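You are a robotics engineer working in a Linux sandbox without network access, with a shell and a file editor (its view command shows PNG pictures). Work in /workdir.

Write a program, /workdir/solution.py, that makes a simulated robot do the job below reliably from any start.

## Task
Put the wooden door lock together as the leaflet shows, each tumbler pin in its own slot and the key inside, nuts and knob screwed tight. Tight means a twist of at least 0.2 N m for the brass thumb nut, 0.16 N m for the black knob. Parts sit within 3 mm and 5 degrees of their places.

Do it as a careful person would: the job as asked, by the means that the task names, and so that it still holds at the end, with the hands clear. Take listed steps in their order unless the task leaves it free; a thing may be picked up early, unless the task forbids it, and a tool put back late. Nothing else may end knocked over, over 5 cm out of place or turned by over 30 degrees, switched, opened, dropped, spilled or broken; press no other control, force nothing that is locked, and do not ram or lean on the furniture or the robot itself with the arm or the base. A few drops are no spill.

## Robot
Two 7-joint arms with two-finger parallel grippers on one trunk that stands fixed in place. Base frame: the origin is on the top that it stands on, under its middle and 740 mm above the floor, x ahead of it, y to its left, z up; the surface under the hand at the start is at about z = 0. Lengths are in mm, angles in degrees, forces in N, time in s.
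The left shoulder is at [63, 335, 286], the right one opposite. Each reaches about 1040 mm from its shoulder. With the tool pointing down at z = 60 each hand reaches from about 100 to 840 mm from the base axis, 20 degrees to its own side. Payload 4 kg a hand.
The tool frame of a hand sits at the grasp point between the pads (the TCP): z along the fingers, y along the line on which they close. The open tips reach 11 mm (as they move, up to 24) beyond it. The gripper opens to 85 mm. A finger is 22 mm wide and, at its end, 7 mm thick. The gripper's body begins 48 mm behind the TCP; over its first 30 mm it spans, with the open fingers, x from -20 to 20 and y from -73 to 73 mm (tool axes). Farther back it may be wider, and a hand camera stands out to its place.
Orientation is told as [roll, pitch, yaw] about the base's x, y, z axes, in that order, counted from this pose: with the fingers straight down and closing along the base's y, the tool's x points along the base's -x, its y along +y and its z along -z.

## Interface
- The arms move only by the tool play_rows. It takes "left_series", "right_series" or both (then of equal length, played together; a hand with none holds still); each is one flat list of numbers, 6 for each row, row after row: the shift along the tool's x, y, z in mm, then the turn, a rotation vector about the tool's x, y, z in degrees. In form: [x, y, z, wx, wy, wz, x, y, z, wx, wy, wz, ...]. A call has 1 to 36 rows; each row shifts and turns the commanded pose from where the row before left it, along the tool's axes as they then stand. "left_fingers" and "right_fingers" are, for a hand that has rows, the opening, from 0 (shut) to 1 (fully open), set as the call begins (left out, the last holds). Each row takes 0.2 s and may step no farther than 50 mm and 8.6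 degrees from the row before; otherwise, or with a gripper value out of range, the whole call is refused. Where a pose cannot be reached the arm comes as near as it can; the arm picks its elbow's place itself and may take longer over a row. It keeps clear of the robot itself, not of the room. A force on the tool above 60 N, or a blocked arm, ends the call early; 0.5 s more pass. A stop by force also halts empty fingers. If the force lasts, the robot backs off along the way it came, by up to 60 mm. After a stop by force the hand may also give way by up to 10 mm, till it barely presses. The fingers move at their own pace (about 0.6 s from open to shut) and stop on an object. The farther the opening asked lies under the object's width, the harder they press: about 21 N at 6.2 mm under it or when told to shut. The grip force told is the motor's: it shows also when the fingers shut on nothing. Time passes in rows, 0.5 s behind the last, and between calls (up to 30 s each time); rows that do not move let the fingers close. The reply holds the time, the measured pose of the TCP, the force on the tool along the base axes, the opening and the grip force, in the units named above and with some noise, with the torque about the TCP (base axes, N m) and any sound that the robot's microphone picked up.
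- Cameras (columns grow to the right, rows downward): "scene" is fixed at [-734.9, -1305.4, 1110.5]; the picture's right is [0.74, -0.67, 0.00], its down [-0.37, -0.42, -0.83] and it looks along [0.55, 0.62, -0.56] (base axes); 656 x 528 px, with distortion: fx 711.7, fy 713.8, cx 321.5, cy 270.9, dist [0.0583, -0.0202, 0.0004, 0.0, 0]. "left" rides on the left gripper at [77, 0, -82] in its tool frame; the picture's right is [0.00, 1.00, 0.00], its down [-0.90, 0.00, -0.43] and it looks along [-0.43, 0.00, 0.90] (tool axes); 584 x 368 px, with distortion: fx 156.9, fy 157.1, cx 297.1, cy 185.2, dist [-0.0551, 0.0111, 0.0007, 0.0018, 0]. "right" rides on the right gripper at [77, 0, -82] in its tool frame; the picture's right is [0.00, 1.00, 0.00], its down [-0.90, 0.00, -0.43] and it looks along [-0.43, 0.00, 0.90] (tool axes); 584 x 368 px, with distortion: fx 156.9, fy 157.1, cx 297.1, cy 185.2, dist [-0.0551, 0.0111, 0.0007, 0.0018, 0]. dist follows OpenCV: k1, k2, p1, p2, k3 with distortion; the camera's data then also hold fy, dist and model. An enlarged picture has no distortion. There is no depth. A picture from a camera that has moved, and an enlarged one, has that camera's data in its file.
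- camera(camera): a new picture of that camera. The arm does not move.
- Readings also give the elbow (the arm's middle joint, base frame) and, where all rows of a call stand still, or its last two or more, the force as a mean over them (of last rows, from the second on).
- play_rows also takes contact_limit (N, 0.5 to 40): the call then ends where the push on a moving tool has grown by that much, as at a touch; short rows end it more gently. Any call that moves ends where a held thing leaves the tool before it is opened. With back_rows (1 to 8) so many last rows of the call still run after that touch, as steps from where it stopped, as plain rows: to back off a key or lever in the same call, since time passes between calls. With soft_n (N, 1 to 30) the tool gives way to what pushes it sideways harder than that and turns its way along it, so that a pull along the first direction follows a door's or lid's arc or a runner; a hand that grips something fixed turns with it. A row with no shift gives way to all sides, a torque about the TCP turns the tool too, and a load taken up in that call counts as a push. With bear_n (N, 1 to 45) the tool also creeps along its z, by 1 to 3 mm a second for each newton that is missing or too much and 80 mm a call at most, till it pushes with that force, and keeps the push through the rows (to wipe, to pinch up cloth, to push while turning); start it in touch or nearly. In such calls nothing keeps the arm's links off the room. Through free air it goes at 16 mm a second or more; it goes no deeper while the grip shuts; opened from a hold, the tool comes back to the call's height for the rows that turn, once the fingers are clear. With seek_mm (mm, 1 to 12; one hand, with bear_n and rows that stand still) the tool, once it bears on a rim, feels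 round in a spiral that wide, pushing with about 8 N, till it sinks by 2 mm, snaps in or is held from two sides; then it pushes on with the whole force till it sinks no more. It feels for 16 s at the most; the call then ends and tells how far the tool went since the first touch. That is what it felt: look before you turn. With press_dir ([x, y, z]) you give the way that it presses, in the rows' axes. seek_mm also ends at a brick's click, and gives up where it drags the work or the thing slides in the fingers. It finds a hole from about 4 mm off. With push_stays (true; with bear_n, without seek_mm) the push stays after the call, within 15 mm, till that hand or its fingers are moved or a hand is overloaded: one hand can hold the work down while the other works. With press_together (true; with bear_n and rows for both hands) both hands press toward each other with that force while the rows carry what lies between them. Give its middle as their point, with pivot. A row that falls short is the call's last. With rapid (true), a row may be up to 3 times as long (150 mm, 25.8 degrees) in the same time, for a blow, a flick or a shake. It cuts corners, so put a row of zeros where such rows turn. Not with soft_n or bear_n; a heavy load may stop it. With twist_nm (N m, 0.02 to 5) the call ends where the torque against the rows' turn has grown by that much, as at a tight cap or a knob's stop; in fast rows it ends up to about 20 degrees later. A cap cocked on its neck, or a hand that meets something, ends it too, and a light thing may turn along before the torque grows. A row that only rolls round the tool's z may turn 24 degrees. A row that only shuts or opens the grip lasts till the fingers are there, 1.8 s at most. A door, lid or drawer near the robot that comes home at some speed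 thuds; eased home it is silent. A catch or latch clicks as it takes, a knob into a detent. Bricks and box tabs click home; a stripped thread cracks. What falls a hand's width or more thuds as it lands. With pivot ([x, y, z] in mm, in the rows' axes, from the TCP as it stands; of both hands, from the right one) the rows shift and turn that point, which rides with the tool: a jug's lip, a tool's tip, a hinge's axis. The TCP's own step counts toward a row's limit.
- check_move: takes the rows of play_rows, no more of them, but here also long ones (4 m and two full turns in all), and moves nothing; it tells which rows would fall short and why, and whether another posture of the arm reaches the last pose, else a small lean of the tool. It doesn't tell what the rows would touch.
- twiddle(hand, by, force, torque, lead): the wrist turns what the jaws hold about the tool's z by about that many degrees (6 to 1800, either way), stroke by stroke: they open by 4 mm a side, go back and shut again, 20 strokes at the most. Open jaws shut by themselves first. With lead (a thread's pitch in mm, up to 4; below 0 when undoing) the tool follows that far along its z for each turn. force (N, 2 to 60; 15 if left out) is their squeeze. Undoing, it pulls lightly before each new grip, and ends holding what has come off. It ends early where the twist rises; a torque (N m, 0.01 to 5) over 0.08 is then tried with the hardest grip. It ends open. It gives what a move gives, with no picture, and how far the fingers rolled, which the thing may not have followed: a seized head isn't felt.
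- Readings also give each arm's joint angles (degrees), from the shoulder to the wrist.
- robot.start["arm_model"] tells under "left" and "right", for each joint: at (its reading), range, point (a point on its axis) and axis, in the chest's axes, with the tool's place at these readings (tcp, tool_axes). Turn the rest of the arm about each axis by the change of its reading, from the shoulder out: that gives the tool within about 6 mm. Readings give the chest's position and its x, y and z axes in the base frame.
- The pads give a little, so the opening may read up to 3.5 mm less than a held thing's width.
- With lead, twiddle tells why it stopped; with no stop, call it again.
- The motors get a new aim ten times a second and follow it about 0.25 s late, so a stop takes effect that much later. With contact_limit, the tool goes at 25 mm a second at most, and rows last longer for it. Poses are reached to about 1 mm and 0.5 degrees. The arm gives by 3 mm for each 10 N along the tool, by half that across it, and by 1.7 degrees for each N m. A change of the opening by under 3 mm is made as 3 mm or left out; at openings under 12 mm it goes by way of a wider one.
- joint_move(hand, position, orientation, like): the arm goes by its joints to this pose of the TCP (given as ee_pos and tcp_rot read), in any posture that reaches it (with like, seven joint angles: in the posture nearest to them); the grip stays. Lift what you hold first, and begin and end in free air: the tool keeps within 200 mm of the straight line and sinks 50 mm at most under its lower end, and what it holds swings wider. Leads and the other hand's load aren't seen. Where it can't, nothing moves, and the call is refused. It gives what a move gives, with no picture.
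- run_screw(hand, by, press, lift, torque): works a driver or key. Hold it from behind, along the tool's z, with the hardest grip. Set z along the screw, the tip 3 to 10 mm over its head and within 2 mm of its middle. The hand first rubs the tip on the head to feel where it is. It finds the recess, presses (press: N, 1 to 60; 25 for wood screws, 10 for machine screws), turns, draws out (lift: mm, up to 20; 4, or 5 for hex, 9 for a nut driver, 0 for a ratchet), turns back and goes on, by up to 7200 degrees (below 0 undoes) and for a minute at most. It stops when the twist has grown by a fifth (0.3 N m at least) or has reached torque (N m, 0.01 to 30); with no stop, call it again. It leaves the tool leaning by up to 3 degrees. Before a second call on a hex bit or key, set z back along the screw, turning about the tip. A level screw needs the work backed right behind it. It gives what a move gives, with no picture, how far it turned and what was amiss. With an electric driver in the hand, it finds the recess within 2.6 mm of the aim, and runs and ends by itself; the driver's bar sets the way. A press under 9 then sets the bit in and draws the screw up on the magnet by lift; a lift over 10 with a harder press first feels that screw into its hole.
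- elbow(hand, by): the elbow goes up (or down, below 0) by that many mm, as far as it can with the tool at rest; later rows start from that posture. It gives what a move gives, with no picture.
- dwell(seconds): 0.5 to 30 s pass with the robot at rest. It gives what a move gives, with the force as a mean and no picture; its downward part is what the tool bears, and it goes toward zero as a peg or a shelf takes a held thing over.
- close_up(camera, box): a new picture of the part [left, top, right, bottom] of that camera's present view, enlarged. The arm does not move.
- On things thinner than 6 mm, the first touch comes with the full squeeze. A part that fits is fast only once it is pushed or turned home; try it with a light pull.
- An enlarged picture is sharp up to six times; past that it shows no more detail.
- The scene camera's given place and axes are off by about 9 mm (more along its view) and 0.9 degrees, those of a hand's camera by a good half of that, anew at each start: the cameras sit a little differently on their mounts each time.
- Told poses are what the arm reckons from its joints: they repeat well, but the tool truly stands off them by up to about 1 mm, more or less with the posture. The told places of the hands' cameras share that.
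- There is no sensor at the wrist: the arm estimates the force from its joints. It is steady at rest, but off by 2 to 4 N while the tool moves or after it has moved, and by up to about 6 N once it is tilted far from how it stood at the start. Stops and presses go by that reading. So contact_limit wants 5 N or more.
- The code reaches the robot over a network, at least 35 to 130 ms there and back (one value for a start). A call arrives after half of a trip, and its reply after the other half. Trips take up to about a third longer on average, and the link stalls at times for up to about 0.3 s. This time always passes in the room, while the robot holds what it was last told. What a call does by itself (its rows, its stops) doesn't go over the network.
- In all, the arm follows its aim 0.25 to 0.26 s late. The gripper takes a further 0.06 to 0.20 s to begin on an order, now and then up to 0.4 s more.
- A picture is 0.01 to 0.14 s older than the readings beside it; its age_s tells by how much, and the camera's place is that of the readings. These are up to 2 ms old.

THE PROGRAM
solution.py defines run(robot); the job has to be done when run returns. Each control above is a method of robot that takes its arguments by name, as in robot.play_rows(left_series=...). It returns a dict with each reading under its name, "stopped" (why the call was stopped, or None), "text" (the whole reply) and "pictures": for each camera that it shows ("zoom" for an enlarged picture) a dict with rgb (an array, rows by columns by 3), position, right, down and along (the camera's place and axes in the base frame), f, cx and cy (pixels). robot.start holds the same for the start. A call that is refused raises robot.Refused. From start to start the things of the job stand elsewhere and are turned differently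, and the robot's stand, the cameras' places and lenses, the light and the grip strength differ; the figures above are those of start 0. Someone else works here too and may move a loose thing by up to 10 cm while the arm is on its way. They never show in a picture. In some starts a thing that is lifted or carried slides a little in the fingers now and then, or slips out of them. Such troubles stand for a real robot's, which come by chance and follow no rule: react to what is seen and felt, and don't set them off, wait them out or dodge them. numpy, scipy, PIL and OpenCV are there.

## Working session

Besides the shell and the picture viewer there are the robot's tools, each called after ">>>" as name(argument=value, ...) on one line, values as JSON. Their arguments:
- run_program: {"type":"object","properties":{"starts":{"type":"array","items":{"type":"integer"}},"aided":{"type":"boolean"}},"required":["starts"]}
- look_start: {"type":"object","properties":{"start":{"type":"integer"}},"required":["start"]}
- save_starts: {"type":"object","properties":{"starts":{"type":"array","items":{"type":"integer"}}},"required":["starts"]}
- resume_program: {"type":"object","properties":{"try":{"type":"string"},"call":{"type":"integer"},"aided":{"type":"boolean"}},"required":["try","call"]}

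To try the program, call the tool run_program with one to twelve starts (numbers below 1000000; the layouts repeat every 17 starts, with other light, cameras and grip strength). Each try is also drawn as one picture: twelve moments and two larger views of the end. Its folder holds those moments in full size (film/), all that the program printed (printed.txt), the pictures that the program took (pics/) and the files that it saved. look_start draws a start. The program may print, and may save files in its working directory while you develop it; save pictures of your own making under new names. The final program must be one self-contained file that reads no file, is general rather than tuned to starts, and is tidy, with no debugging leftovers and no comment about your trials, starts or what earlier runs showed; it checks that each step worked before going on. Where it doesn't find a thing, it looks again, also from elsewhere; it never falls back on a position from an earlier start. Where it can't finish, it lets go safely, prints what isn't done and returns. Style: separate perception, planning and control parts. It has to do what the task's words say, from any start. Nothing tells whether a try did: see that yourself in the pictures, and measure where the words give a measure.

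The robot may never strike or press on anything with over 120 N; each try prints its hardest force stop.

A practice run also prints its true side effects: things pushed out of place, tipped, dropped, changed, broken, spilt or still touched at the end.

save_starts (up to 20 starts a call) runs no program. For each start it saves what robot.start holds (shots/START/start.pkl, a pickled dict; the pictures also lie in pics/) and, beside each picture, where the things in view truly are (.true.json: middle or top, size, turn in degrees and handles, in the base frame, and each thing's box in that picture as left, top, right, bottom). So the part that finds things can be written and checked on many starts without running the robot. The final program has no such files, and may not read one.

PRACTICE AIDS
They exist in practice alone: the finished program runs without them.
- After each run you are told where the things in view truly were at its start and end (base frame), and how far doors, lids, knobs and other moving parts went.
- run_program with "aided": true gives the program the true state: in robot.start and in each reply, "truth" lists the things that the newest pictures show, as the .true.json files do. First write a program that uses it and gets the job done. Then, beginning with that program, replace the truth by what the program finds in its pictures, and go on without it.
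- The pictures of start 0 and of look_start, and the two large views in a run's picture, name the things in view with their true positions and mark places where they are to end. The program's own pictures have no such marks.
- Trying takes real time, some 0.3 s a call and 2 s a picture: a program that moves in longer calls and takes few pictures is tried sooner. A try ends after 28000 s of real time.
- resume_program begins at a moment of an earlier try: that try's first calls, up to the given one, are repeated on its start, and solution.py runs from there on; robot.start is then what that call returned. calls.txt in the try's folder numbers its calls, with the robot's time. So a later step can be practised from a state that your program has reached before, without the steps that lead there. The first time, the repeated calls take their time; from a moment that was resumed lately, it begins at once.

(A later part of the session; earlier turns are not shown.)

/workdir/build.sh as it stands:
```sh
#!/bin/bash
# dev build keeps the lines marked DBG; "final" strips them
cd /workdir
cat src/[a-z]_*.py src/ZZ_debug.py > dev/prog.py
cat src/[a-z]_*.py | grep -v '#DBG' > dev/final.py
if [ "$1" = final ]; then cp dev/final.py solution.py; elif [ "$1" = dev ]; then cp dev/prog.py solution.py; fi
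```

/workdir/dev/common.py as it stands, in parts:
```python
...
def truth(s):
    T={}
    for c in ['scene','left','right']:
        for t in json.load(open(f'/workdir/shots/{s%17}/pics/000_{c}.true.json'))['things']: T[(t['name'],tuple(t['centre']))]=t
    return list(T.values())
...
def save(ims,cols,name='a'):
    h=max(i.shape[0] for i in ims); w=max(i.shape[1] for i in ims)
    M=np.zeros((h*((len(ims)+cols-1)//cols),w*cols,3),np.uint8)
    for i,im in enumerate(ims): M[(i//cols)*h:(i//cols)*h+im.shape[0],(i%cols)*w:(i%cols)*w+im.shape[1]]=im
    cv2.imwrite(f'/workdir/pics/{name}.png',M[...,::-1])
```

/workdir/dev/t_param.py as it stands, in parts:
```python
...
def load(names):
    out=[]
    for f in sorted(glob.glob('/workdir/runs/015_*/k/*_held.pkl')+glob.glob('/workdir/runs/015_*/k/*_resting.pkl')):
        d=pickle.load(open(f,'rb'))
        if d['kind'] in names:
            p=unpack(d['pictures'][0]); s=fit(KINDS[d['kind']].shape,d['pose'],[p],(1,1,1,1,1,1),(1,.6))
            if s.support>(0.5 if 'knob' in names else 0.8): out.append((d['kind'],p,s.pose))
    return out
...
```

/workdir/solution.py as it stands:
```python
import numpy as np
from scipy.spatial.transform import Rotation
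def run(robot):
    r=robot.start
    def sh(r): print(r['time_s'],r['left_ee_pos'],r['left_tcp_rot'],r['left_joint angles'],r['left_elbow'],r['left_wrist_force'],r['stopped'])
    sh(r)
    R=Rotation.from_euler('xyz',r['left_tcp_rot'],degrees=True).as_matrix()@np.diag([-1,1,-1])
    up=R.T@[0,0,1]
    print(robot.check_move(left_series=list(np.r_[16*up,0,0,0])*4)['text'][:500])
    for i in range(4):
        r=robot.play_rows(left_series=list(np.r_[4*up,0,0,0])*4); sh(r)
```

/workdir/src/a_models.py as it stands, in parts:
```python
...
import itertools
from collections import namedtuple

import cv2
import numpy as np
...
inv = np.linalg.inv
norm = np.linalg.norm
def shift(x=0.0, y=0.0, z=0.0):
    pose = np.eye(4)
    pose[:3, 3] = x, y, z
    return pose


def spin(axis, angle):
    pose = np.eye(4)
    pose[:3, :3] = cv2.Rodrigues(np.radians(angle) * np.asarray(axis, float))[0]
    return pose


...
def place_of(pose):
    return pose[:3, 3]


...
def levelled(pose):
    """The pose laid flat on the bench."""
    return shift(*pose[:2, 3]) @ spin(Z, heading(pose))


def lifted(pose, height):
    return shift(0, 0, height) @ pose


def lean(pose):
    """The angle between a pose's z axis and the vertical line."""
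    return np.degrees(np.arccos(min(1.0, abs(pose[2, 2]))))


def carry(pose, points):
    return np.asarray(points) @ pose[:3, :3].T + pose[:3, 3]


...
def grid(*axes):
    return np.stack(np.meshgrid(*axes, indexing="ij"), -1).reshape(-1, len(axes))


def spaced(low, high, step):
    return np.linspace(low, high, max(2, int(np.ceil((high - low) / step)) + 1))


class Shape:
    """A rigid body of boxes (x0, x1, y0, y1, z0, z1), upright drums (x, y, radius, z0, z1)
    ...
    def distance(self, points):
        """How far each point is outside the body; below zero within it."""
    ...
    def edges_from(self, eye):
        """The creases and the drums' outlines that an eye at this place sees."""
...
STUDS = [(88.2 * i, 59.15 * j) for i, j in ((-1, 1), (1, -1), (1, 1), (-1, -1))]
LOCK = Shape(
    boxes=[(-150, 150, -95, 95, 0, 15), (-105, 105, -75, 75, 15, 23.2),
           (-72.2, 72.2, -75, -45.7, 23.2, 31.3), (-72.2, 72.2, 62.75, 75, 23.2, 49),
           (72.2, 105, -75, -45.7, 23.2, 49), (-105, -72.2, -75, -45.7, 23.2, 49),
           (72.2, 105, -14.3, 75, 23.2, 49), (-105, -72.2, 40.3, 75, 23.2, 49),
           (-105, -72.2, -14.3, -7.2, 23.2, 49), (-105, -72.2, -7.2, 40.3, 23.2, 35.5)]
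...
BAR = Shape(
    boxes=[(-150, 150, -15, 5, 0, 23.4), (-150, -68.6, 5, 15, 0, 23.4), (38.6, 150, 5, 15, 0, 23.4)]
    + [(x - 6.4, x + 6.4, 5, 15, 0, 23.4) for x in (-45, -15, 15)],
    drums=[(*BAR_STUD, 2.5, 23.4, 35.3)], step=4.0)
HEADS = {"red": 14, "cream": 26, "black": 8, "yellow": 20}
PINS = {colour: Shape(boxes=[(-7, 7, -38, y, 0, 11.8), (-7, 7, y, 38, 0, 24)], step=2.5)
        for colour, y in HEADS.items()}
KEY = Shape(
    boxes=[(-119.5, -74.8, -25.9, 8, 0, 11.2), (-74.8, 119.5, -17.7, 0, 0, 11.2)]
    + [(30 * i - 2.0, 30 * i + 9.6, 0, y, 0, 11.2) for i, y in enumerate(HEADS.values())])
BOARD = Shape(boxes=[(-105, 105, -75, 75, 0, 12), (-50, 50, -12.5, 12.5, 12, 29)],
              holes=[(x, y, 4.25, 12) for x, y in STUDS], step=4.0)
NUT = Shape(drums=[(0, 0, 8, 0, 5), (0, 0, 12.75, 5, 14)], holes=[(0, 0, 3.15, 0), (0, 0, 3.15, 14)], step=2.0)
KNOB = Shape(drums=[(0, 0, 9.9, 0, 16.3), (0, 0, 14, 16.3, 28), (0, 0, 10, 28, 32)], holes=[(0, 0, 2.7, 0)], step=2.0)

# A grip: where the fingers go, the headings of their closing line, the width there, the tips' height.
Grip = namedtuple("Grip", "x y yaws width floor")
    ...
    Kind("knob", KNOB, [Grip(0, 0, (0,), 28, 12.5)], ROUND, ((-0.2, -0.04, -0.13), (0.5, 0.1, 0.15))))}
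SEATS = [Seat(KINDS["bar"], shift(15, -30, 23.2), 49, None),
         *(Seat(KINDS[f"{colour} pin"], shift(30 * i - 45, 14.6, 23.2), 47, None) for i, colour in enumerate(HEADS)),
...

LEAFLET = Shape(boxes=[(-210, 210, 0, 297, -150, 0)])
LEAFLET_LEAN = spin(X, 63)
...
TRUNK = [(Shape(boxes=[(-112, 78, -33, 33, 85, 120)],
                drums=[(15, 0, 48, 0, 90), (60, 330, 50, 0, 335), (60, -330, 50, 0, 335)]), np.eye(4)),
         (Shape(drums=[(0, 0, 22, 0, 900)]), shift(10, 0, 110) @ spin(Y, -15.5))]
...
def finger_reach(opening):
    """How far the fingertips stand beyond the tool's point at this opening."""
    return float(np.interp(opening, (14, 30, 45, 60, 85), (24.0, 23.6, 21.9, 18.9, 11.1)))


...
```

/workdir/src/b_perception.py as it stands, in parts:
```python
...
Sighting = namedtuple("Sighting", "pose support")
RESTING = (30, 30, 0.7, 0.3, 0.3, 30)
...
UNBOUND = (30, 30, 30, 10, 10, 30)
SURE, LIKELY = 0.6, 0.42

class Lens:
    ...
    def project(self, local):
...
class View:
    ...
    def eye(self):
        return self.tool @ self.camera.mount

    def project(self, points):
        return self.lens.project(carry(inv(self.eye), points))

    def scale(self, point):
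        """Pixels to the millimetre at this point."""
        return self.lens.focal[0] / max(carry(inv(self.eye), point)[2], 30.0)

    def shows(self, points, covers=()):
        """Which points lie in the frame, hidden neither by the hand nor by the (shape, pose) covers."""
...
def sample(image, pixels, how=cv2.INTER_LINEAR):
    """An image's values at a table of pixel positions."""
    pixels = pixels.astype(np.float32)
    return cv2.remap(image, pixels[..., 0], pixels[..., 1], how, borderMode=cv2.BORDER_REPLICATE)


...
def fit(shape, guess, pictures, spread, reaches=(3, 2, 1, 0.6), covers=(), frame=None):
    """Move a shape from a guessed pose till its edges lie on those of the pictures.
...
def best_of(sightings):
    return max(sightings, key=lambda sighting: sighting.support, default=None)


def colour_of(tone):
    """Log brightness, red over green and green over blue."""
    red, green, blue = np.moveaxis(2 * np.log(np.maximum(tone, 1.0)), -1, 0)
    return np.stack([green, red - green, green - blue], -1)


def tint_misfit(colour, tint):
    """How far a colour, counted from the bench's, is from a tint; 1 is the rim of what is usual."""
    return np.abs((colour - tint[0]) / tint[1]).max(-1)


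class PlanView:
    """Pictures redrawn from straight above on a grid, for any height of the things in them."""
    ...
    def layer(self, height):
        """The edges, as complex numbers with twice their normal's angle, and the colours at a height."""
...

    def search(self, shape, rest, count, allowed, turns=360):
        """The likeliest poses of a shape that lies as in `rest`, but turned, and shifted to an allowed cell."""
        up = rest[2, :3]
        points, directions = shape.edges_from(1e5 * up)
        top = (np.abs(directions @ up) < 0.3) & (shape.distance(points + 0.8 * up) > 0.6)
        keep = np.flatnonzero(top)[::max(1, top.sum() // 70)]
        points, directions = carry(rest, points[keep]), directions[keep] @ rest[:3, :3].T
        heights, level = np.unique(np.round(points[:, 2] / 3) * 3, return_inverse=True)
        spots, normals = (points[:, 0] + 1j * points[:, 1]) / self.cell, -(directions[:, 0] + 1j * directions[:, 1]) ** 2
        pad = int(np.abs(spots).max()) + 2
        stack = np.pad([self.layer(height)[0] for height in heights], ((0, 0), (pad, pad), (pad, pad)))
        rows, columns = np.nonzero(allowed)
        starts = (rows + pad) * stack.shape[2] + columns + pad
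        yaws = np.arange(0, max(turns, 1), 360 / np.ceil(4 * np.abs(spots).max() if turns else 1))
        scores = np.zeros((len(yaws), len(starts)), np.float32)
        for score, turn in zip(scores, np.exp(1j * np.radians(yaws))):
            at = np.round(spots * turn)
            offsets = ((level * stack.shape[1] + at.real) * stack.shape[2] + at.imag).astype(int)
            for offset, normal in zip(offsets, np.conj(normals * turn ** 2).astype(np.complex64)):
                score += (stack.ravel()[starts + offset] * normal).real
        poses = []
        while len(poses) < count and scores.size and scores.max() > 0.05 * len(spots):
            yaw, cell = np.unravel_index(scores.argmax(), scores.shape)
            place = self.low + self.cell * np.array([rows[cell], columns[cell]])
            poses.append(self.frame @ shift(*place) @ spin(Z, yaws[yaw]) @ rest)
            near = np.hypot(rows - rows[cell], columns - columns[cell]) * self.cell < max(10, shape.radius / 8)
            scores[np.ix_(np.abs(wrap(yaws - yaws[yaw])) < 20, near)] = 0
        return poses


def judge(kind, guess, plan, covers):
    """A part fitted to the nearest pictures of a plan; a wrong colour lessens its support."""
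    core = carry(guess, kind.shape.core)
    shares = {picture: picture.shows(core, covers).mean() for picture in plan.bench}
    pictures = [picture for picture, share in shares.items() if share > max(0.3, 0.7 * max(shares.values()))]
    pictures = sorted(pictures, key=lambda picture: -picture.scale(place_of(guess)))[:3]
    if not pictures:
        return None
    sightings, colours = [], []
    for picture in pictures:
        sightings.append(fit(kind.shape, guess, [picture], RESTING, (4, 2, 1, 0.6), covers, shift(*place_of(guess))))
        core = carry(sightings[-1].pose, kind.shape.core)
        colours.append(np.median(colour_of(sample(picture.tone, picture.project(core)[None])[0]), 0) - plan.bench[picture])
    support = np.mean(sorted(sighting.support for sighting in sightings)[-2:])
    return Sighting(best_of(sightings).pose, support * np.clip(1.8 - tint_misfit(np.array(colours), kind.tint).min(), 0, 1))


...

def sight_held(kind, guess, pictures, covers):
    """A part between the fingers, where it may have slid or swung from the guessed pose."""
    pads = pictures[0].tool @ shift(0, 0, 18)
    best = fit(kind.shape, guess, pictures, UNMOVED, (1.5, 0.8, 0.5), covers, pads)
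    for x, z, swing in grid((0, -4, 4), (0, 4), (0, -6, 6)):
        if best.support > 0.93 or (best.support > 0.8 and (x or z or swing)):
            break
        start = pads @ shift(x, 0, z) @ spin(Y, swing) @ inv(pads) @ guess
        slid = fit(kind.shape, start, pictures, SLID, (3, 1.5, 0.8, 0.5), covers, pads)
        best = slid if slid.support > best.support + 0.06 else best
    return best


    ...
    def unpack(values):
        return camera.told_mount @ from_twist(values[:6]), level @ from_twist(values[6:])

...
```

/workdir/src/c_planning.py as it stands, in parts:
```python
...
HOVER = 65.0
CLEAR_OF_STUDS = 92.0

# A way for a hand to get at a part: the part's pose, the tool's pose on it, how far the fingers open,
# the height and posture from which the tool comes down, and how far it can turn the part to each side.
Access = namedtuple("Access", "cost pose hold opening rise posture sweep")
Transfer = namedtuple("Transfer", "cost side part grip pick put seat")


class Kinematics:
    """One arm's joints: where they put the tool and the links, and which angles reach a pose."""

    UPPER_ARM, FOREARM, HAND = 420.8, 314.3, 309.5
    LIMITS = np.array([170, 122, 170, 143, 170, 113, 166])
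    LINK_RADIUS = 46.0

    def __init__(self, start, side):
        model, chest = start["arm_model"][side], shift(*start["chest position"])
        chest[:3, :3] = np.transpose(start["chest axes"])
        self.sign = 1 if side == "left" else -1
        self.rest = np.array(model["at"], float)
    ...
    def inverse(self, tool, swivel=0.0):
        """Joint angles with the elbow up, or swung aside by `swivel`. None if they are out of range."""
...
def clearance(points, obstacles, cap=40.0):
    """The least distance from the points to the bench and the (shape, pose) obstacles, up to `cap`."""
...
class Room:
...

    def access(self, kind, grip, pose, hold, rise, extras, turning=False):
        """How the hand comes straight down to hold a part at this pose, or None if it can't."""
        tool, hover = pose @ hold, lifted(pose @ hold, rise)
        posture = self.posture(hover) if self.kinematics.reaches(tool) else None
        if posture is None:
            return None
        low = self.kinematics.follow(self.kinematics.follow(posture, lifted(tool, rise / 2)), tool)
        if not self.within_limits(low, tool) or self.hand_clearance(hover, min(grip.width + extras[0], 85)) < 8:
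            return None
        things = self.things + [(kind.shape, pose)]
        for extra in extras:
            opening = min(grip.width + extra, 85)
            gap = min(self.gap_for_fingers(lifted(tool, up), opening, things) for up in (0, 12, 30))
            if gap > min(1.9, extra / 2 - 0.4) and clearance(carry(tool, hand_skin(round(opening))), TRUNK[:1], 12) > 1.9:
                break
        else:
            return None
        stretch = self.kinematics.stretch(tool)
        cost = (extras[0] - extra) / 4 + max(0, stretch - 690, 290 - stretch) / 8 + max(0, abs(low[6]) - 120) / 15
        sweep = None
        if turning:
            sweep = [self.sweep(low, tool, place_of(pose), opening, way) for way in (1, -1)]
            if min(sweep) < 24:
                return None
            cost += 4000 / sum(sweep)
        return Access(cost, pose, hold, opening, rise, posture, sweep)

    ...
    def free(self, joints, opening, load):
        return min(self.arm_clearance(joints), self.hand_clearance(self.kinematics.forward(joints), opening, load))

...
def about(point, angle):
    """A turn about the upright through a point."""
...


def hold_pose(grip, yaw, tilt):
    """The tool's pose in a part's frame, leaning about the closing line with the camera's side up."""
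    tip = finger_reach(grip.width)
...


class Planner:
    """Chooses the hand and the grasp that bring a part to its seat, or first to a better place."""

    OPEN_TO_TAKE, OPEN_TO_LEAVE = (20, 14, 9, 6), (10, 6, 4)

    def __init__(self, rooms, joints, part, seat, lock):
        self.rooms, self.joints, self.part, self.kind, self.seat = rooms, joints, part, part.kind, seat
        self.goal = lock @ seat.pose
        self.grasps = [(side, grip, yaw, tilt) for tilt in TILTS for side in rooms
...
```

```bash
cd /workdir; cp -r src dev/src_ctx3; python - <<'E'
s=open('src/a_models.py').read()
a=s.index("# A grip: where the fingers go"); b=s.index("SEATS = [")
s=s[:a]+'''# A grip on an upright part: where the fingers go, the headings of their closing line, the width
# there, and the height of their tips.
Grip = namedtuple("Grip", "x y yaws width floor")
# A grip for a part that lies any way up: its closing line, its width, and points of the faces it takes.
Pinch = namedtuple("Pinch", "axis width face")
# A kind of part. `turns` leave it looking the same, and `rests` are the ways it can lie, upright first.
# Its tint is how it differs from the bench in log brightness, red over green and green over blue:
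# the usual values and how far they stray.
Kind = namedtuple("Kind", "name shape grips turns tint rests pinches")
# A part's place in the lock's frame, the height at which its underside enters, its thread if it has
# one, and its step in the leaflet.
Seat = namedtuple("Seat", "kind pose rim thread step")
Thread = namedtuple("Thread", "pitch twist")

ROUND = tuple(range(0, 360, 15))
UPRIGHT = np.eye(4)


def rests_of(shape, *rolls):
    """The poses of a shape on the bench: upright, and rolled over in these ways."""
    return [UPRIGHT] + [shift(*-carry(roll, shape.core).mean(0)[:2], -carry(roll, shape.skin)[:, 2].min()) @ roll
                        for roll in rolls]


def flat_kind(name, shape, grips, turns, tint):
    return Kind(name, shape, grips, turns, tint, [UPRIGHT], [])


def pin_kind(colour, tint):
    shape, head = PINS[colour], HEADS[colour]
    grips = [Grip(0, min(32, head / 2 + 19), (90, 270), 14, 16), Grip(0, -15, (90, 270), 14, 2.5),
             Grip(0, 0, (0, 180), 76, 2.5)]
    on_head = spin(Y, 180) @ spin(X, -np.degrees(np.arctan2(12.2, 38 + head)))
    across, along, up = spaced(-6, 6, 2), spaced(-14, -4, 2), spaced(1, 11, 2)
    pinches = [Pinch(Y, 76, grid(across, [0], up)), Pinch(X, 14, grid([0], along, up)),
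               Pinch(Z, 11.8, grid(across, along, [5.9]))]
    return Kind(f"{colour} pin", shape, grips, (0,), tint, rests_of(shape, spin(Y, 90), spin(Y, -90), on_head), pinches)


def round_kind(name, shape, floor, tint):
    *_, radius, low, high = shape.drums[shape.drums[:, 2].argmax()]
    return Kind(name, shape, [Grip(0, 0, (0,), 2 * radius, floor)], ROUND, tint,
                rests_of(shape, spin(Y, 90), spin(Y, 180)), [Pinch(Y, 2 * radius, grid([0], [0], spaced(low, high, 0.5)))])


KINDS = {kind.name: kind for kind in (
    flat_kind("front board", BOARD, [Grip(0, 0, (0,), 26, 14.5)], (0, 180), ((0.33, 0.21, 0.17), (0.35, 0.1, 0.12))),
    flat_kind("bar", BAR, [Grip(x, 0, (0, 180), 30, 11.5) for x in (15, -15)], (0,),
              ((-0.06, 0.19, 0.01), (0.35, 0.12, 0.16))),
    flat_kind("key", KEY, [Grip(-102, -9, (0, 180), 34, 2.5), Grip(-22, -8.85, (0, 180), 17.7, 2.5)], (0,),
              ((0.64, 0.03, 0.15), (0.45, 0.12, 0.14))),
    pin_kind("yellow", ((0.6, 0.07, 0.6), (0.45, 0.17, 0.33))),
    pin_kind("red", ((-0.18, 0.54, 0.0), (0.5, 0.26, 0.2))),
    pin_kind("cream", ((0.75, -0.05, 0.04), (0.45, 0.14, 0.16))),
    pin_kind("black", ((-0.25, -0.04, -0.13), (0.55, 0.1, 0.14))),
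    round_kind("nut", NUT, 2.5, ((0.5, 0.0, 0.55), (0.8, 0.24, 0.6))),
    round_kind("knob", KNOB, 14.0, ((-0.2, -0.04, -0.13), (0.5, 0.1, 0.15))))}
'''+s[b:]
a=s.index("SEATS = ["); b=s.index("LEAFLET = ")
s=s[:a]+'''SEATS = [Seat(KINDS["bar"], shift(15, -30, 23.2), 49, None, 2),
         *(Seat(KINDS[f"{colour} pin"], shift(30 * i - 45, 14.6, 23.2), 47, None, 3) for i, colour in enumerate(HEADS)),
         Seat(KINDS["key"], shift(-49, 12.3, 35.5), 49, None, 4),
         Seat(KINDS["front board"], shift(0, 0, 49), 72.5, None, 5),
         *(Seat(KINDS["nut"], shift(x, y, 61), 72.5, Thread(1.0, 0.26), 6) for x, y in STUDS),
         Seat(KINDS["knob"], shift(145, -30, 46.6), 58.5, Thread(1.0, 0.22), 7)]
LEDGES = (15.0, 32.0, 47.0, 61.0)

'''+s[b:]
s=s.replace("Shape(boxes=[(-105, 105, -75, 75, 0, 12), (-50, 50, -12.5, 12.5, 12, 29)]","Shape(boxes=[(-105, 105, -75, 75, 0, 12), (-50, 50, -13, 13, 12, 29)]")
open('src/a_models.py','w').write(s)

s=open('src/b_perception.py').read()
s=s.replace("SURE, LIKELY = 0.6, 0.42","CLEAR, SURE, LIKELY, FAINT = 0.76, 0.6, 0.45, 0.2")
a=s.index("    def search(self, shape"); b=s.index("        pad = int(np.abs(spots)")
s=s[:a]+'''    def search(self, shape, rest, count, allowed, turns=360):
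        """The likeliest poses of a shape that lies as in `rest`, but turned, and shifted to an allowed cell."""
        up = rest[2, :3]
        points, directions = shape.edges_from(1e5 * up)
        top = (np.abs(directions @ up) < 0.8) & (shape.distance(points + 3 * up) > 0.2)
        keep = np.flatnonzero(top)[::max(1, top.sum() // 70)]
        points, directions = carry(rest, points[keep]), directions[keep] @ rest[:3, :3].T
        heights, level = np.unique(np.round(points[:, 2] / 3) * 3, return_inverse=True)
        spots = (points[:, 0] + 1j * points[:, 1]) / self.cell
        normals = -np.exp(2j * np.arctan2(directions[:, 1], directions[:, 0]))
'''+s[b:]
a=s.index("def judge("); b=s.index("def sight_held(")
s=s[:a]+'''def tint_match(kind, pose, picture, bench):
    """1 if a part at this pose has its kind's colour in the picture, down to 0 if it has not."""
    pixels = picture.project(carry(pose, kind.shape.core))
    colour = np.median(colour_of(sample(picture.tone, pixels[None])[0]), 0) - bench
    return float(np.clip(1.8 - tint_misfit(colour, kind.tint), 0, 1))


def judge(kind, guess, plan, covers):
    """A part fitted to the nearest pictures of a plan; a wrong colour lessens its support."""
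    core = carry(guess, kind.shape.core)
    shares = {picture: picture.shows(core, covers).mean() for picture in plan.bench}
    pictures = [picture for picture, share in shares.items() if share > max(0.3, 0.7 * max(shares.values()))]
    pictures = sorted(pictures, key=lambda picture: -picture.scale(place_of(guess)))[:3]
    if not pictures:
        return None
    spread = RESTING if on_bench(kind, guess) else UNBOUND
    sightings = [fit(kind.shape, guess, [picture], spread, (4, 2, 1, 0.6), covers, shift(*core.mean(0)))
                 for picture in pictures]
    support = np.mean(sorted(sighting.support for sighting in sightings)[-2:])
    match = max(tint_match(kind, seen.pose, picture, plan.bench[picture]) for seen, picture in zip(sightings, pictures))
    return Sighting(best_of(sightings).pose, support * match)


def find_parts(kind, plan, others, rests, count):
    """Sightings of a kind of part that lies as one of the rests, clear of the other things, the best first."""
    found = []
    for rest in rests:
        core = carry(rest, kind.shape.core)
        heights = core[np.hypot(*core[:, :2].T) < 9][:, 2]
        _, colours, shown = plan.layer(np.round((heights.max() + 2.5) / 3) * 3)
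        allowed = cv2.dilate((shown & (tint_misfit(colours, kind.tint) < 1.3)).astype(np.uint8), np.ones((3, 3))) > 0
        middles = plan.places[allowed.ravel()] + heights.mean() * Z
        gaps = np.min([shape.distance(carry(inv(pose), middles)) for shape, pose in others], 0)
        allowed[allowed] = (gaps > 3) & (on_bench(kind, rest) | (gaps < 30))
        turns = 360 if lean(rest) > 45 else 0 if kind.turns == ROUND else 360 / len(kind.turns)
        guesses = plan.search(kind.shape, rest, count, allowed, turns)
        found += filter(None, (judge(kind, guess, plan, plan.covers + others) for guess in guesses))
    return sorted(found, key=lambda sighting: -sighting.support)


def on_bench(kind, pose):
    """Whether a part at this pose lies on the bench in one of its ways to rest."""
    return any(frame[2, 2] > 0.998 and abs(frame[2, 3]) < 2.5 for frame in pose @ inv(kind.rests))


def settled(kind, pose):
    """The pose, made exact if the part lies on the bench in one of its ways to rest."""
    if kind.turns == ROUND and lean(pose) > 25:
        pose = pose @ spin(Z, np.degrees(np.arctan2(-pose[2, 1], -pose[2, 0])))
    if not on_bench(kind, pose):
        return pose
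    rest = max(kind.rests, key=lambda rest: rest[2, :3] @ pose[2, :3])
    return levelled(pose @ inv(rest)) @ rest


def sight_loose(kind, guess, picture, covers):
    """A part near a guessed pose: lying on the bench, or else perched aslant on something."""
    def stands(pose):
        points = carry(pose, kind.shape.skin)
        return abs(min(points[:, 2].min(), *(shape.distance(carry(inv(at), points)).min() for shape, at in covers))) < 3.5

    middle = shift(*carry(guess, kind.shape.core).mean(0))
    best = fit(kind.shape, guess, [picture], RESTING, (6, 3, 1.5, 0.7), covers, middle)
    swing = min(22.0, 900 / kind.shape.radius / 2)
    for roll, pitch in grid((0, -swing, swing), (0, -swing, swing)):
        if best.support > (CLEAR if on_bench(kind, best.pose) else 0.9):
            break
        start = middle @ spin((roll, pitch, 0), 1.0) @ inv(middle) @ guess
        seen = fit(kind.shape, start, [picture], UNBOUND, (8, 5, 3, 1.5, 0.7), covers, middle)
        if seen.support > best.support + (0.12 if on_bench(kind, best.pose) else 0) and stands(seen.pose):
            best = seen
    return best


'''+s[b:]
open('src/b_perception.py','w').write(s)
E
./build.sh; cd dev; cat > t_find.py <<'E'
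from common import *
NM={'notched sliding bar':'bar','toothed wooden key':'key','lock front board':'front board','brass thumb nut':'nut','black knob':'knob',**{c+' tumbler pin':c+' pin' for c in PINS}}
for f in sorted(glob.glob('/workdir/runs/01[5-9]_*/k/001_stock.pkl'))[int(sys.argv[1])::2]:
    st=int(f.split('start')[1].split('/')[0]); d=pickle.load(open(f,'rb')); P=[unpack(p) for p in d['pictures']]
    t0=time.time()
    lock=d['lock']; wall=[(LEAFLET,d['leaflet'])]
    plan=PlanView(P,lock,d['low'],d['high'],2.0,[(LOCK,lock)]+wall+TRUNK)
    others=[(LOCK,lock)]; out=[]
    T=[t for t in truth(st) if t['name'] in NM]
    for kind in KINDS.values():
        for _ in range(4 if kind.name=='nut' else 1):
            fs=find_parts(kind,plan,others,kind.rests[:1],6); s=fs[0]
            c=carry(s.pose,kind.shape.middle); err=min([norm(c[:2]-t['centre'][:2]) for t in T if NM[t['name']]==kind.name] or [-1])
            nxt=[x.support for x in fs if norm(place_of(x.pose)-place_of(s.pose))>20]
            out.append(f"{kind.name[:6]} {s.support:.2f}/{max(nxt,default=0):.2f} e{err:.0f}"); others.append((kind.shape,s.pose))
    print(st,' | '.join(out),round(time.time()-t0))
E
python t_find.py 0 & python t_find.py 1; wait
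```

```text
1 front  0.75/0.25 e0 | bar 0.85/0.52 e0 | key 0.82/0.43 e2 | yellow 0.77/0.40 e1 | red pi 0.80/0.00 e1 | cream  0.90/0.37 e1 | black  0.68/0.20 e2 | nut 0.84/0.76 e1 | nut 0.76/0.71 e0 | nut 0.71/0.65 e2 | nut 0.65/0.48 e0 | knob 0.81/0.28 e1 41
3 front  0.82/0.31 e1 | bar 0.96/0.51 e1 | key 0.80/0.48 e2 | yellow 0.83/0.18 e1 | red pi 0.93/0.17 e1 | cream  0.97/0.31 e2 | black  0.87/0.33 e1 | nut 0.97/0.94 e1 | nut 0.94/0.94 e1 | nut 0.94/0.93 e2 | nut 0.93/0.41 e2 | knob 0.87/0.29 e1 43
9 front  0.75/0.32 e0 | bar 0.89/0.57 e1 | key 0.65/0.43 e1 | yellow 0.74/0.24 e1 | red pi 0.80/0.00 e1 | cream  0.91/0.30 e1 | black  0.83/0.29 e2 | nut 0.86/0.85 e1 | nut 0.85/0.84 e1 | nut 0.84/0.76 e1 | nut 0.76/0.47 e2 | knob 0.90/0.33 e0 40
0 front  0.87/0.31 e1 | bar 0.91/0.62 e2 | key 0.86/0.49 e1 | yellow 0.93/0.15 e1 | red pi 0.97/0.06 e1 | cream  0.88/0.54 e1 | black  0.90/0.38 e0 | nut 0.99/0.96 e1 | nut 0.96/0.95 e0 | nut 0.95/0.94 e0 | nut 0.94/0.50 e1 | knob 0.85/0.39 e0 43
12 front  0.76/0.33 e0 | bar 0.90/0.53 e1 | key 0.79/0.56 e2 | yellow 0.76/0.31 e1 | red pi 0.85/0.00 e1 | cream  0.75/0.26 e1 | black  0.39/0.36 e198 | nut 0.78/0.75 e1 | nut 0.75/0.66 e1 | nut 0.66/0.58 e1 | nut 0.58/0.41 e1 | knob 0.34/0.33 e3 42
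7 front  0.74/0.23 e0 | bar 0.87/0.57 e1 | key 0.69/0.44 e1 | yellow 0.78/0.22 e1 | red pi 0.86/0.52 e0 | cream  0.98/0.53 e0 | black  0.82/0.39 e1 | nut 0.91/0.89 e1 | nut 0.89/0.78 e0 | nut 0.78/0.77 e2 | nut 0.77/0.38 e0 | knob 0.82/0.31 e1 42
```

```bash
cd /workdir/dev; cat > t_crop.py <<'E'
from common import *
d=pickle.load(open('/workdir/runs/015_start12/k/001_stock.pkl','rb')); P=[unpack(p) for p in d['pictures']]
ims=[]
for t in truth(12):
    if t['name'] in ('black tumbler pin','black knob'):
        c=np.array(t['centre'],float)
        for p in sorted([p for p in P if p.shows(c[None])[0]],key=lambda p:-p.scale(c))[:2]:
            q=p.project(c[None])[0].astype(int); im=cv2.getRectSubPix(p.rgb,(110,110),tuple(map(float,q)))
            ims.append(cv2.resize(im,None,fx=4,fy=4,interpolation=cv2.INTER_CUBIC)); print(t['name'],c,p.scale(c),im.mean((0,1)),im[50:60,50:60].mean((0,1)))
d=pickle.load(open('/workdir/runs/015_start12/k/032_resting.pkl','rb')); ims.append(d['pictures'][0]['rgb'][:,70:510])
save(ims,5)
E
python t_crop.py
```

```text
black tumbler pin [208. 250.  12.] 0.8362731218902266 [85.62 87.86 88.27] [63.82 63.76 66.98]
black tumbler pin [208. 250.  12.] 0.7909404146800254 [108.88 106.47 105.03] [89.34 84.99 85.75]
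black knob [610. 221.  16.] 0.8816504104261722 [86.71 87.89 86.96] [27.49 26.29 25.75]
black knob [610. 221.  16.] 0.8572219057847323 [76.49 77.34 76.11] [43.73 42.72 42.78]
```

View /workdir/pics/a.png

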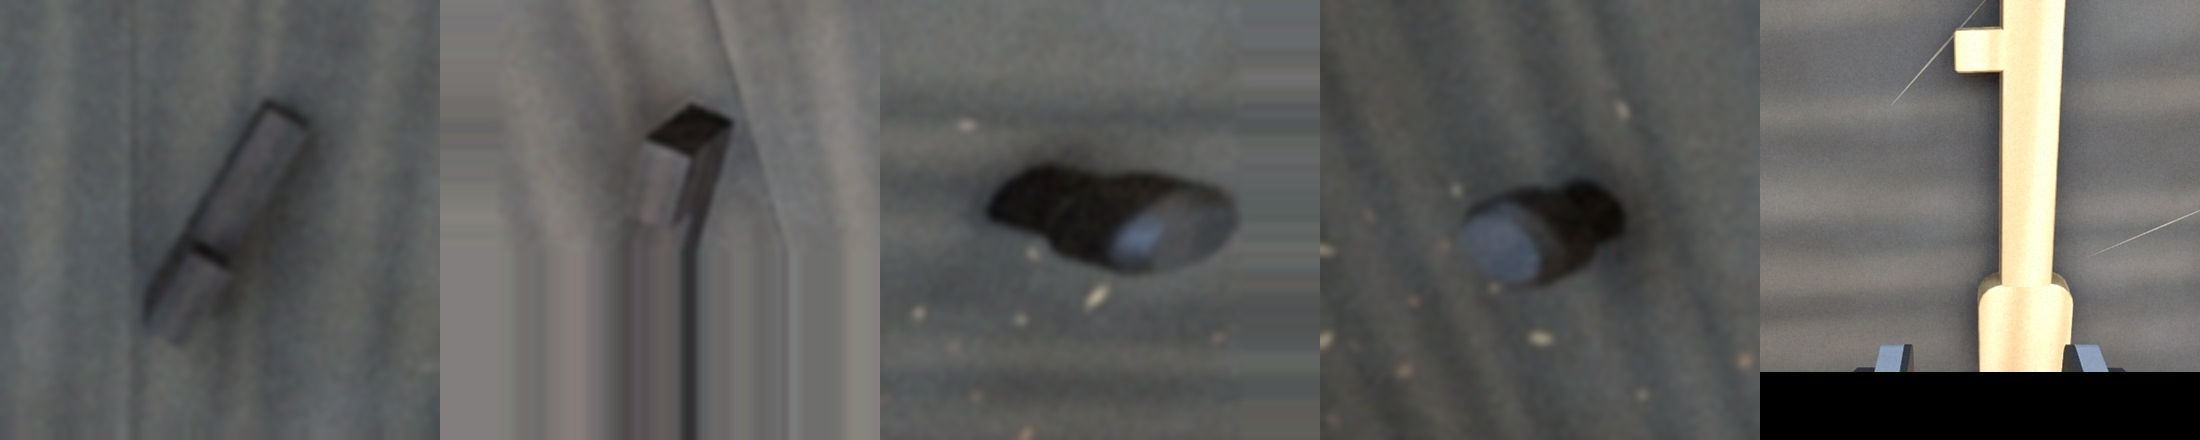

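```bash
cd /workdir; python - <<'E'
s=open('src/c_planning.py').read()
a=s.index("# A way for a hand to get at a part"); b=s.index("class Kinematics")
s=s[:a]+'''# A way for a hand to get at a part: the part's pose, the tool's pose on it, how far the fingers open,
# the height and posture from which the tool comes down, and how far it can turn the part to each side.
Access = namedtuple("Access", "cost pose hold opening rise posture sweep")
# A move of a part by one hand, to its seat or, if that is None, to another place on the bench.
Transfer = namedtuple("Transfer", "cost side part width pick put seat")


@dataclass(eq=False)
class Grasp:
    """A hand, its tool's pose in a part's frame, and the part's width between the fingers."""
    side: str
    hold: np.ndarray
    width: float
    cost: float


'''+s[b:]
s=s.replace('''    def access(self, kind, grip, pose, hold, rise, extras, turning=False):
        """How the hand comes straight down to hold a part at this pose, or None if it can't."""
        tool, hover = pose @ hold, lifted(pose @ hold, rise)
''','''    def access(self, kind, grasp, pose, rise, extras, turning=False):
        """How the hand comes straight down to hold a part at this pose, or None if it can't."""
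        tool, hover = pose @ grasp.hold, lifted(pose @ grasp.hold, rise)
''')
s=s.replace("min(grip.width + extras[0], 85)","min(grasp.width + extras[0], 85)").replace("opening = min(grip.width + extra, 85)","opening = min(grasp.width + extra, 85)")
s=s.replace("return Access(cost, pose, hold, opening, rise, posture, sweep)","return Access(cost + grasp.cost, pose, grasp.hold, opening, rise, posture, sweep)")
a=s.index("class Planner:")
s=s[:a]+'''def rolling_holds(kind, pose, rest):
    """Ways to pinch a part as it lies and to set it down as in `rest`, the best first.

    Each is (cost, the tool's pose in the part's frame, the width, how far the part falls when let go)."""
    ups = np.array([pose[2, :3], rest[2, :3]])
    floors = (kind.shape.skin @ ups.T).min(0)
    offsets = grid(np.arange(-14.0, 14.1), [0], np.arange(-2.0, 14.1))
    holds = []
    for pinch, sign, angle in itertools.product(kind.pinches, (1, -1), range(0, 360, 5)):
        ahead = carry(spin(pinch.axis, angle), np.roll(pinch.axis, 1))
        hold = shift(*pinch.face.mean(0))
        hold[:3, :3] = np.c_[np.cross(sign * pinch.axis, ahead), sign * pinch.axis, ahead]
        tilts = np.degrees(np.arctan2(ups @ hold[:3, 0], -ups @ ahead))
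        if np.abs(ups @ pinch.axis).max() > 0.45 or tilts.min() < -42 or tilts.max() > 63:
            continue
        corners = carry(hold, offsets[:, None] + [(11, 0, 0), (-11, 0, 0)])
        heights = (corners @ ups.T).min(1) - floors
        face = carry(inv(hold), pinch.face) - offsets[:, None]
        covered = ((np.abs(face[..., 0]) < 10) & (face[..., 2] < -1)).mean(1)
        fall = np.maximum(2.3 - heights[:, 1], 0)
        costs = np.where((heights[:, 0] > 2.3) & (covered > 0.25) & (fall < 5), 2 * fall - 20 * covered, np.inf)
        best = np.argmin(costs + norm(offsets - 4 * Z, axis=1) / 20)
        if np.isfinite(costs[best]):
            hold = hold @ shift(*offsets[best]) @ shift(0, 0, -finger_reach(pinch.width))
            holds.append((costs[best] + 20 + np.abs(tilts).max() / 8, hold, pinch.width, fall[best]))
    return sorted(holds, key=lambda option: option[0])


class Planner:
    """Chooses the hand and the grasp that bring a part to its seat, or first to a better place.

    `places` gives the poses on the bench at which the part could be set down in one of its rests."""

    OPEN_TO_TAKE, OPEN_TO_LEAVE = (20, 14, 9, 6), (10, 6, 4)

    def __init__(self, rooms, joints, part, seat, lock, places):
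        self.rooms, self.joints, self.part, self.kind, self.seat = rooms, joints, part, part.kind, seat
        self.goal = lock @ seat.pose
        self.places = functools.cache(lambda index: places(part, self.kind.rests[index]))
        self.grasps = [Grasp(side, hold_pose(grip, yaw, tilt), grip.width, abs(tilt) / 8)
                       for tilt in TILTS for side in rooms for grip in self.kind.grips for yaw in grip.yaws]
        self.taking, self.seating = functools.cache(self.taking), functools.cache(self.seating)

    def best_access(self, grasp, pose, rise, extras, turning=False):
        """The best way for a grasp, among the turns that leave the part looking the same."""
        room, turned = self.rooms[grasp.side], []
        for turn in self.kind.turns if lean(pose) < 25 else (0,):
            joints = room.kinematics.inverse(pose @ spin(Z, turn) @ grasp.hold)
            if joints is not None:
                turned.append((abs(joints[6]) / 60, turn))
        options, out_of_sight = [], carry(inv(grasp.hold), self.kind.shape.middle)[0] < -20
        for effort, turn in sorted(turned):
            access = room.access(self.kind, grasp, pose @ spin(Z, turn), rise, extras, turning)
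            if access:
                options.append(access._replace(cost=access.cost + effort + 2 * out_of_sight))
                if len(options) == (2 if turning else 4):
                    break
        return cheapest(options)

    def taking(self, grasp):
        upright = self.part.pose[2, 2] > 0.8
        return self.best_access(grasp, self.part.pose, self.rise(), self.OPEN_TO_TAKE) if upright else None

    def seating(self, grasp):
        rise = CLEAR_OF_STUDS - self.goal[2, 3]
        return self.best_access(grasp, self.goal, rise, self.OPEN_TO_LEAVE, self.seat.thread is not None)

    def rise(self):
        """How far the part is lifted to come free."""
        bottom = carry(self.part.pose, self.kind.shape.skin)[:, 2].min()
        return HOVER if bottom < 5 else max(40.0, CLEAR_OF_STUDS - bottom)

    def transfer(self, grasp, pick, put, seat=None, onward=0.0):
        travel = np.abs(self.joints[grasp.side] - pick.posture).max() + np.abs(pick.posture - put.posture).max()
        return Transfer(pick.cost + put.cost + travel / 60 + onward, grasp.side, self.part, grasp.width, pick, put, seat)

    def direct(self):
        """The best transfer straight to the seat, or None."""
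        options = []
        for grasp in self.grasps:
            if all(2 * grasp.cost < option.cost for option in options) and self.taking(grasp) and self.seating(grasp):
                options.append(self.transfer(grasp, self.taking(grasp), self.seating(grasp), self.seat))
        return cheapest(options)

    def relay(self):
        """The best transfer to a place on the bench from which the seat is in reach, or None."""
        firsts = sorted(filter(self.taking, self.grasps), key=lambda grasp: self.taking(grasp).cost)[:6]
        lasts = sorted(filter(self.seating, [grasp for grasp in self.grasps if grasp.cost < 4]),
                       key=lambda grasp: self.seating(grasp).cost)[:3]
        options = []
        for last, first in itertools.product(lasts, firsts):
            for place in self.places(0):
                put = self.best_access(first, place, HOVER, self.OPEN_TO_LEAVE[:1])
                onward = put and self.best_access(last, place, HOVER, self.OPEN_TO_TAKE[:1])
                if onward:
                    options.append(self.transfer(first, self.taking(first), put, None, onward.cost + self.seating(last).cost))
                    if len(options) == 4:
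                        break
            if options:
                break
        return cheapest(options)

    def skewed(self):
        """A transfer whose fingers come at an angle to the part and turn it into line as they shut."""
        for skew, grasp in itertools.product((12, -12, 24, -24, 36, -36) * on_bench(self.kind, self.part.pose), self.grasps):
            centre = carry(self.part.pose @ grasp.hold, finger_reach(grasp.width) * Z)
            half, whole = (about(centre, share * skew) @ self.part.pose for share in (0.5, 1))
            swept = np.concatenate([carry(pose, self.kind.shape.skin) for pose in (half, whole)]) + 5 * Z
            pick = self.best_access(grasp, whole, HOVER, (85 - grasp.width,))
            if pick and self.seating(grasp) and clearance(swept, self.rooms[grasp.side].things) > 3:
                return self.transfer(grasp, pick, self.seating(grasp), self.seat)
        return None

    def righting(self):
        """The first of the fewest transfers that stand a fallen part upright on the bench, or None."""
        return next(filter(None, (self.rolling(self.part.pose, self.rise(), steps) for steps in (1, 2, 3))), None)

    def rolling(self, pose, rise, steps):
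        for index, rest in enumerate(self.kind.rests[:1 if steps == 1 else None]):
            for (cost, hold, width, fall), side in itertools.product(rolling_holds(self.kind, pose, rest), self.rooms):
                grasp = Grasp(side, hold, width, cost)
                pick = self.best_access(grasp, pose, rise, self.OPEN_TO_TAKE)
                puts = (self.best_access(grasp, lifted(place, fall), HOVER, self.OPEN_TO_LEAVE[:1])
                        for place in self.places(index) if pick)
                for put in sorted(itertools.islice(filter(None, puts), 6), key=lambda put: put.cost):
                    if steps == 1 or self.rolling(lifted(put.pose, -fall), HOVER, steps - 1):
                        return self.transfer(grasp, pick, put)
        return None


def cheapest(options):
    return min(filter(None, options), key=lambda option: option.cost, default=None)
'''
open('src/c_planning.py','w').write(s)
s=open('src/a_models.py').read()
s=s.replace("from collections import namedtuple\n","from collections import namedtuple\nfrom dataclasses import dataclass\n")
open('src/a_models.py','w').write(s)
E
./build.sh; cd dev; cat t_plan.py; cat > t_roll.py <<'E'
from common import *
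for name in ('nut','knob','cream pin'):
    k=KINDS[name]
    for i,a in enumerate(k.rests):
        for j,b in enumerate(k.rests):
            t=time.time(); H=rolling_holds(k,a,b)
            print(name,i,j,len(H),[(round(c,1),round(lean(a@h)*np.sign((a@h)[2,0])),round(lean(b@h)*np.sign((b@h)[2,0])),w,round(f,1)) for c,h,w,f in H[:4]],round(time.time()-t,2))
E
python t_roll.py | sed 's/np.float64//g'
```

```text
from common import *
import prog
prog.note=lambda *a:None
NAME={'notched sliding bar':'bar','toothed wooden key':'key','lock front board':'front board','brass thumb nut':'nut','black knob':'knob',**{c+' tumbler pin':c+' pin' for c in PINS}}
LOCKS={0:(345,-240,-90),7:(345,-240,-90),11:(345,-240,-90),15:(345,260,-90),16:(296,-140,-90),4:(490,-5,0),1:(590,-5,0),5:(590,-5,0),6:(590,-5,0),8:(590,-5,0),13:(345,-190,-90)}
class R: pass
def make(s):
    r=R(); r.start=pickle.load(open(f'/workdir/shots/{s}/start.pkl','rb')); job=Job(r)
    x,y,a=LOCKS.get(s,(345,-140,-90)); job.lock=shift(x,y)@spin(Z,a)
    for t in truth(s):
        if t['name']=='lock leaflet' and norm(np.array(t['centre'][:2])-(x,y))<420: job.leaflet=tpose(t)@shift(0,-96,0)@LEAFLET_LEAN
        if t['name'] in NAME:
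            p=next(p for p in job.parts if p.kind.name==NAME[t['name']] and p.pose is None); p.pose=tpose(t); job.bench.append(carry(p.pose,p.kind.shape.corners)[:,:2])
    for arm in job.arms.values():
        job.parks[arm]=job.room(arm).parking(carry(job.lock,LOCK.corners))
        job.link.readings[arm.side+'_joint angles']=job.parks[arm]
    return job
if __name__=='__main__':
  for s in map(int,sys.argv[1:]):
    job=make(s); out=[]; t0=time.time()
    for seat in SEATS:
        for k in range(3):
            try: T=job.plan(seat)
            except Setback as e: out.append(f'!!{e}'); break
            skew=abs(wrap(2*(heading(T.pick.pose)-heading(T.part.pose))))/2 if seat.kind.turns!=ROUND else 0
            out.append(f"{seat.kind.name[:3]}:{T.side[0]}"+(f"t{lean(T.pick.hold):.0f}" if lean(T.pick.hold)>1 else '')+(f"SKEW{skew:.0f}" if skew>1 else '')+('>' if T.seat is None else '')+(f"{sum(T.put.sweep)}" if T.put.sweep else '')+(f"(o{T.pick.opening-T.grip.width:.0f})" if T.pick.opening-T.grip.width<19 else '')+(f"(r{T.put.opening-T.grip.width:.0f})" if T.put.opening-T.grip.width<9 else ''))
            T.part.pose=T.put.pose
            if T.seat: T.part.seat=seat; break
    print(s,f'{time.time()-t0:.0f}s',' '.join(out),flush=True)
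nut 0 0 42 [((0.0), 0, 0, (25.5), (0.0)), ((0.0), 0, 0, (25.5), (0.0)), ((0.6), 5, 5, (25.5), (0.0)), ((0.6), -5, -5, (25.5), (0.0))] 0.03
nut 0 1 6 [((8.8), 60, -30, (25.5), (0.1)), ((12.0), 55, -35, (25.5), (2.6)), ((12.0), 50, -40, (25.5), (2.9)), ((16.4), -40, 50, (25.5), (3.0))] 0.01
nut 0 2 0 [] 0.01
nut 1 0 6 [((9.3), -30, 60, (25.5), (0.4)), ((13.2), -35, 55, (25.5), (0.0)), ((13.8), -40, 50, (25.5), (3.8)), ((14.8), 60, -30, (25.5), (3.6))] 0.01
nut 1 1 42 [((0.0), 0, 0, (25.5), (0.0)), ((0.0), 0, 0, (25.5), (0.0)), ((0.6), 5, 5, (25.5), (0.0)), ((0.6), -5, -5, (25.5), (0.0))] 0.02
nut 1 2 6 [((19.8), -30, 60, (25.5), (0.9)), ((22.6), -35, 55, (25.5), (4.7)), ((24.4), -40, 50, (25.5), (3.8)), ((25.7), 60, -30, (25.5), (2.8))] 0.01
nut 2 0 0 [] 0.01
nut 2 1 6 [((19.9), 60, -30, (25.5), (0.9)), ((22.2), 55, -35, (25.5), (2.4)), ((23.1), 50, -40, (25.5), (3.2)), ((27.1), -40, 50, (25.5), (4.1))] 0.01
nut 2 2 42 [((8.0), 5, 5, (25.5), (0.0)), ((8.0), -5, -5, (25.5), (0.0)), ((8.0), -5, -5, (25.5), (0.0)), ((8.0), 5, 5, (25.5), (0.0))] 0.02
knob 0 0 42 [((0.0), 0, 0, (28.0), (0.0)), ((0.0), 0, 0, (28.0), (0.0)), ((0.6), 5, 5, (28.0), (0.0)), ((0.6), -5, -5, (28.0), (0.0))] 0.03
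knob 0 1 6 [((6.2), -40, 50, (28.0), (0.0)), ((6.2), 50, -40, (28.0), (0.0)), ((6.9), 55, -35, (28.0), (0.0)), ((6.9), -35, 55, (28.0), (0.0))] 0.01
knob 0 2 0 [] 0.01
knob 1 0 6 [((6.2), 50, -40, (28.0), (0.0)), ((6.2), -40, 50, (28.0), (0.0)), ((6.9), -35, 55, (28.0), (0.0)), ((6.9), 55, -35, (28.0), (0.0))] 0.01
knob 1 1 42 [((0.0), 0, 0, (28.0), (0.0)), ((0.0), 0, 0, (28.0), (0.0)), ((0.6), 5, 5, (28.0), (0.0)), ((0.6), -5, -5, (28.0), (0.0))] 0.03
knob 1 2 6 [((8.3), -30, 60, (28.0), (0.0)), ((10.9), -35, 55, (28.0), (0.0)), ((12.1), -40, 50, (28.0), (0.5)), ((13.8), 55, -35, (28.0), (0.6))] 0.01
knob 2 0 0 [] 0.01
knob 2 1 6 [((8.3), 60, -30, (28.0), (0.0)), ((10.0), 55, -35, (28.0), (0.8)), ((11.5), 50, -40, (28.0), (0.2)), ((13.8), -40, 50, (28.0), (1.0))] 0.01
knob 2 2 42 [((0.0), 0, 0, (28.0), (0.0)), ((0.0), 0, 0, (28.0), (0.0)), ((0.6), 5, 5, (28.0), (0.0)), ((0.6), -5, -5, (28.0), (0.0))] 0.03
cream pin 0 0 84 [((6.7), 0, 0, 76, (0.0)), ((6.7), 0, 0, 76, (0.0)), ((6.7), 0, 0, 14, (0.0)), ((6.7), 0, 0, 14, (0.0))] 0.08
cream pin 0 1 2 [((29.1), 60, -30, 76, (3.4)), ((30.1), 55, -35, 76, (4.2))] 0.03
cream pin 0 2 2 [((29.1), 60, -30, 76, (3.4)), ((30.1), 55, -35, 76, (4.2))] 0.03
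cream pin 0 3 0 [] 0.03
cream pin 1 0 2 [((28.7), 60, -30, 76, (3.4)), ((30.5), 55, -35, 76, (4.7))] 0.03
cream pin 1 1 84 [((5.7), 0, 0, 11.8, (0.0)), ((5.7), 0, 0, 11.8, (0.0)), ((5.7), 0, 0, 76, (0.0)), ((5.7), 0, 0, 76, (0.0))] 0.07
cream pin 1 2 0 [] 0.03
cream pin 1 3 6 [((18.5), 60, -32, 76, (0.0)), ((18.6), 50, -41, 76, (0.0)), ((18.8), 55, -36, 76, (0.0)), ((19.7), -40, 51, 76, (0.8))] 0.03
cream pin 2 0 2 [((28.7), 60, -30, 76, (3.4)), ((30.5), 55, -35, 76, (4.7))] 0.03
cream pin 2 1 0 [] 0.03
cream pin 2 2 84 [((5.7), 0, 0, 76, (0.0)), ((5.7), 0, 0, 76, (0.0)), ((5.7), 0, 0, 11.8, (0.0)), ((5.7), 0, 0, 11.8, (0.0))] 0.08
cream pin 2 3 6 [((18.5), 60, -32, 76, (0.0)), ((18.6), 50, -41, 76, (0.0)), ((18.8), 55, -36, 76, (0.0)), ((19.7), -40, 51, 76, (0.8))] 0.03
cream pin 3 0 0 [] 0.03
cream pin 3 1 6 [((18.6), -41, 50, 76, (0.0)), ((18.8), -36, 55, 76, (0.0)), ((19.1), -32, 60, 76, (2.0)), ((19.2), 56, -35, 76, (0.5))] 0.03
cream pin 3 2 6 [((18.6), -41, 50, 76, (0.0)), ((18.8), -36, 55, 76, (0.0)), ((19.1), -32, 60, 76, (2.0)), ((19.2), 56, -35, 76, (0.5))] 0.03
cream pin 3 3 84 [((0.0), -11, -11, 76, (0.0)), ((0.0), 11, 11, 76, (0.0)), ((0.1), -1, -1, 14, (0.0)), ((0.1), 1, 1, 14, (0.0))] 0.07
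```

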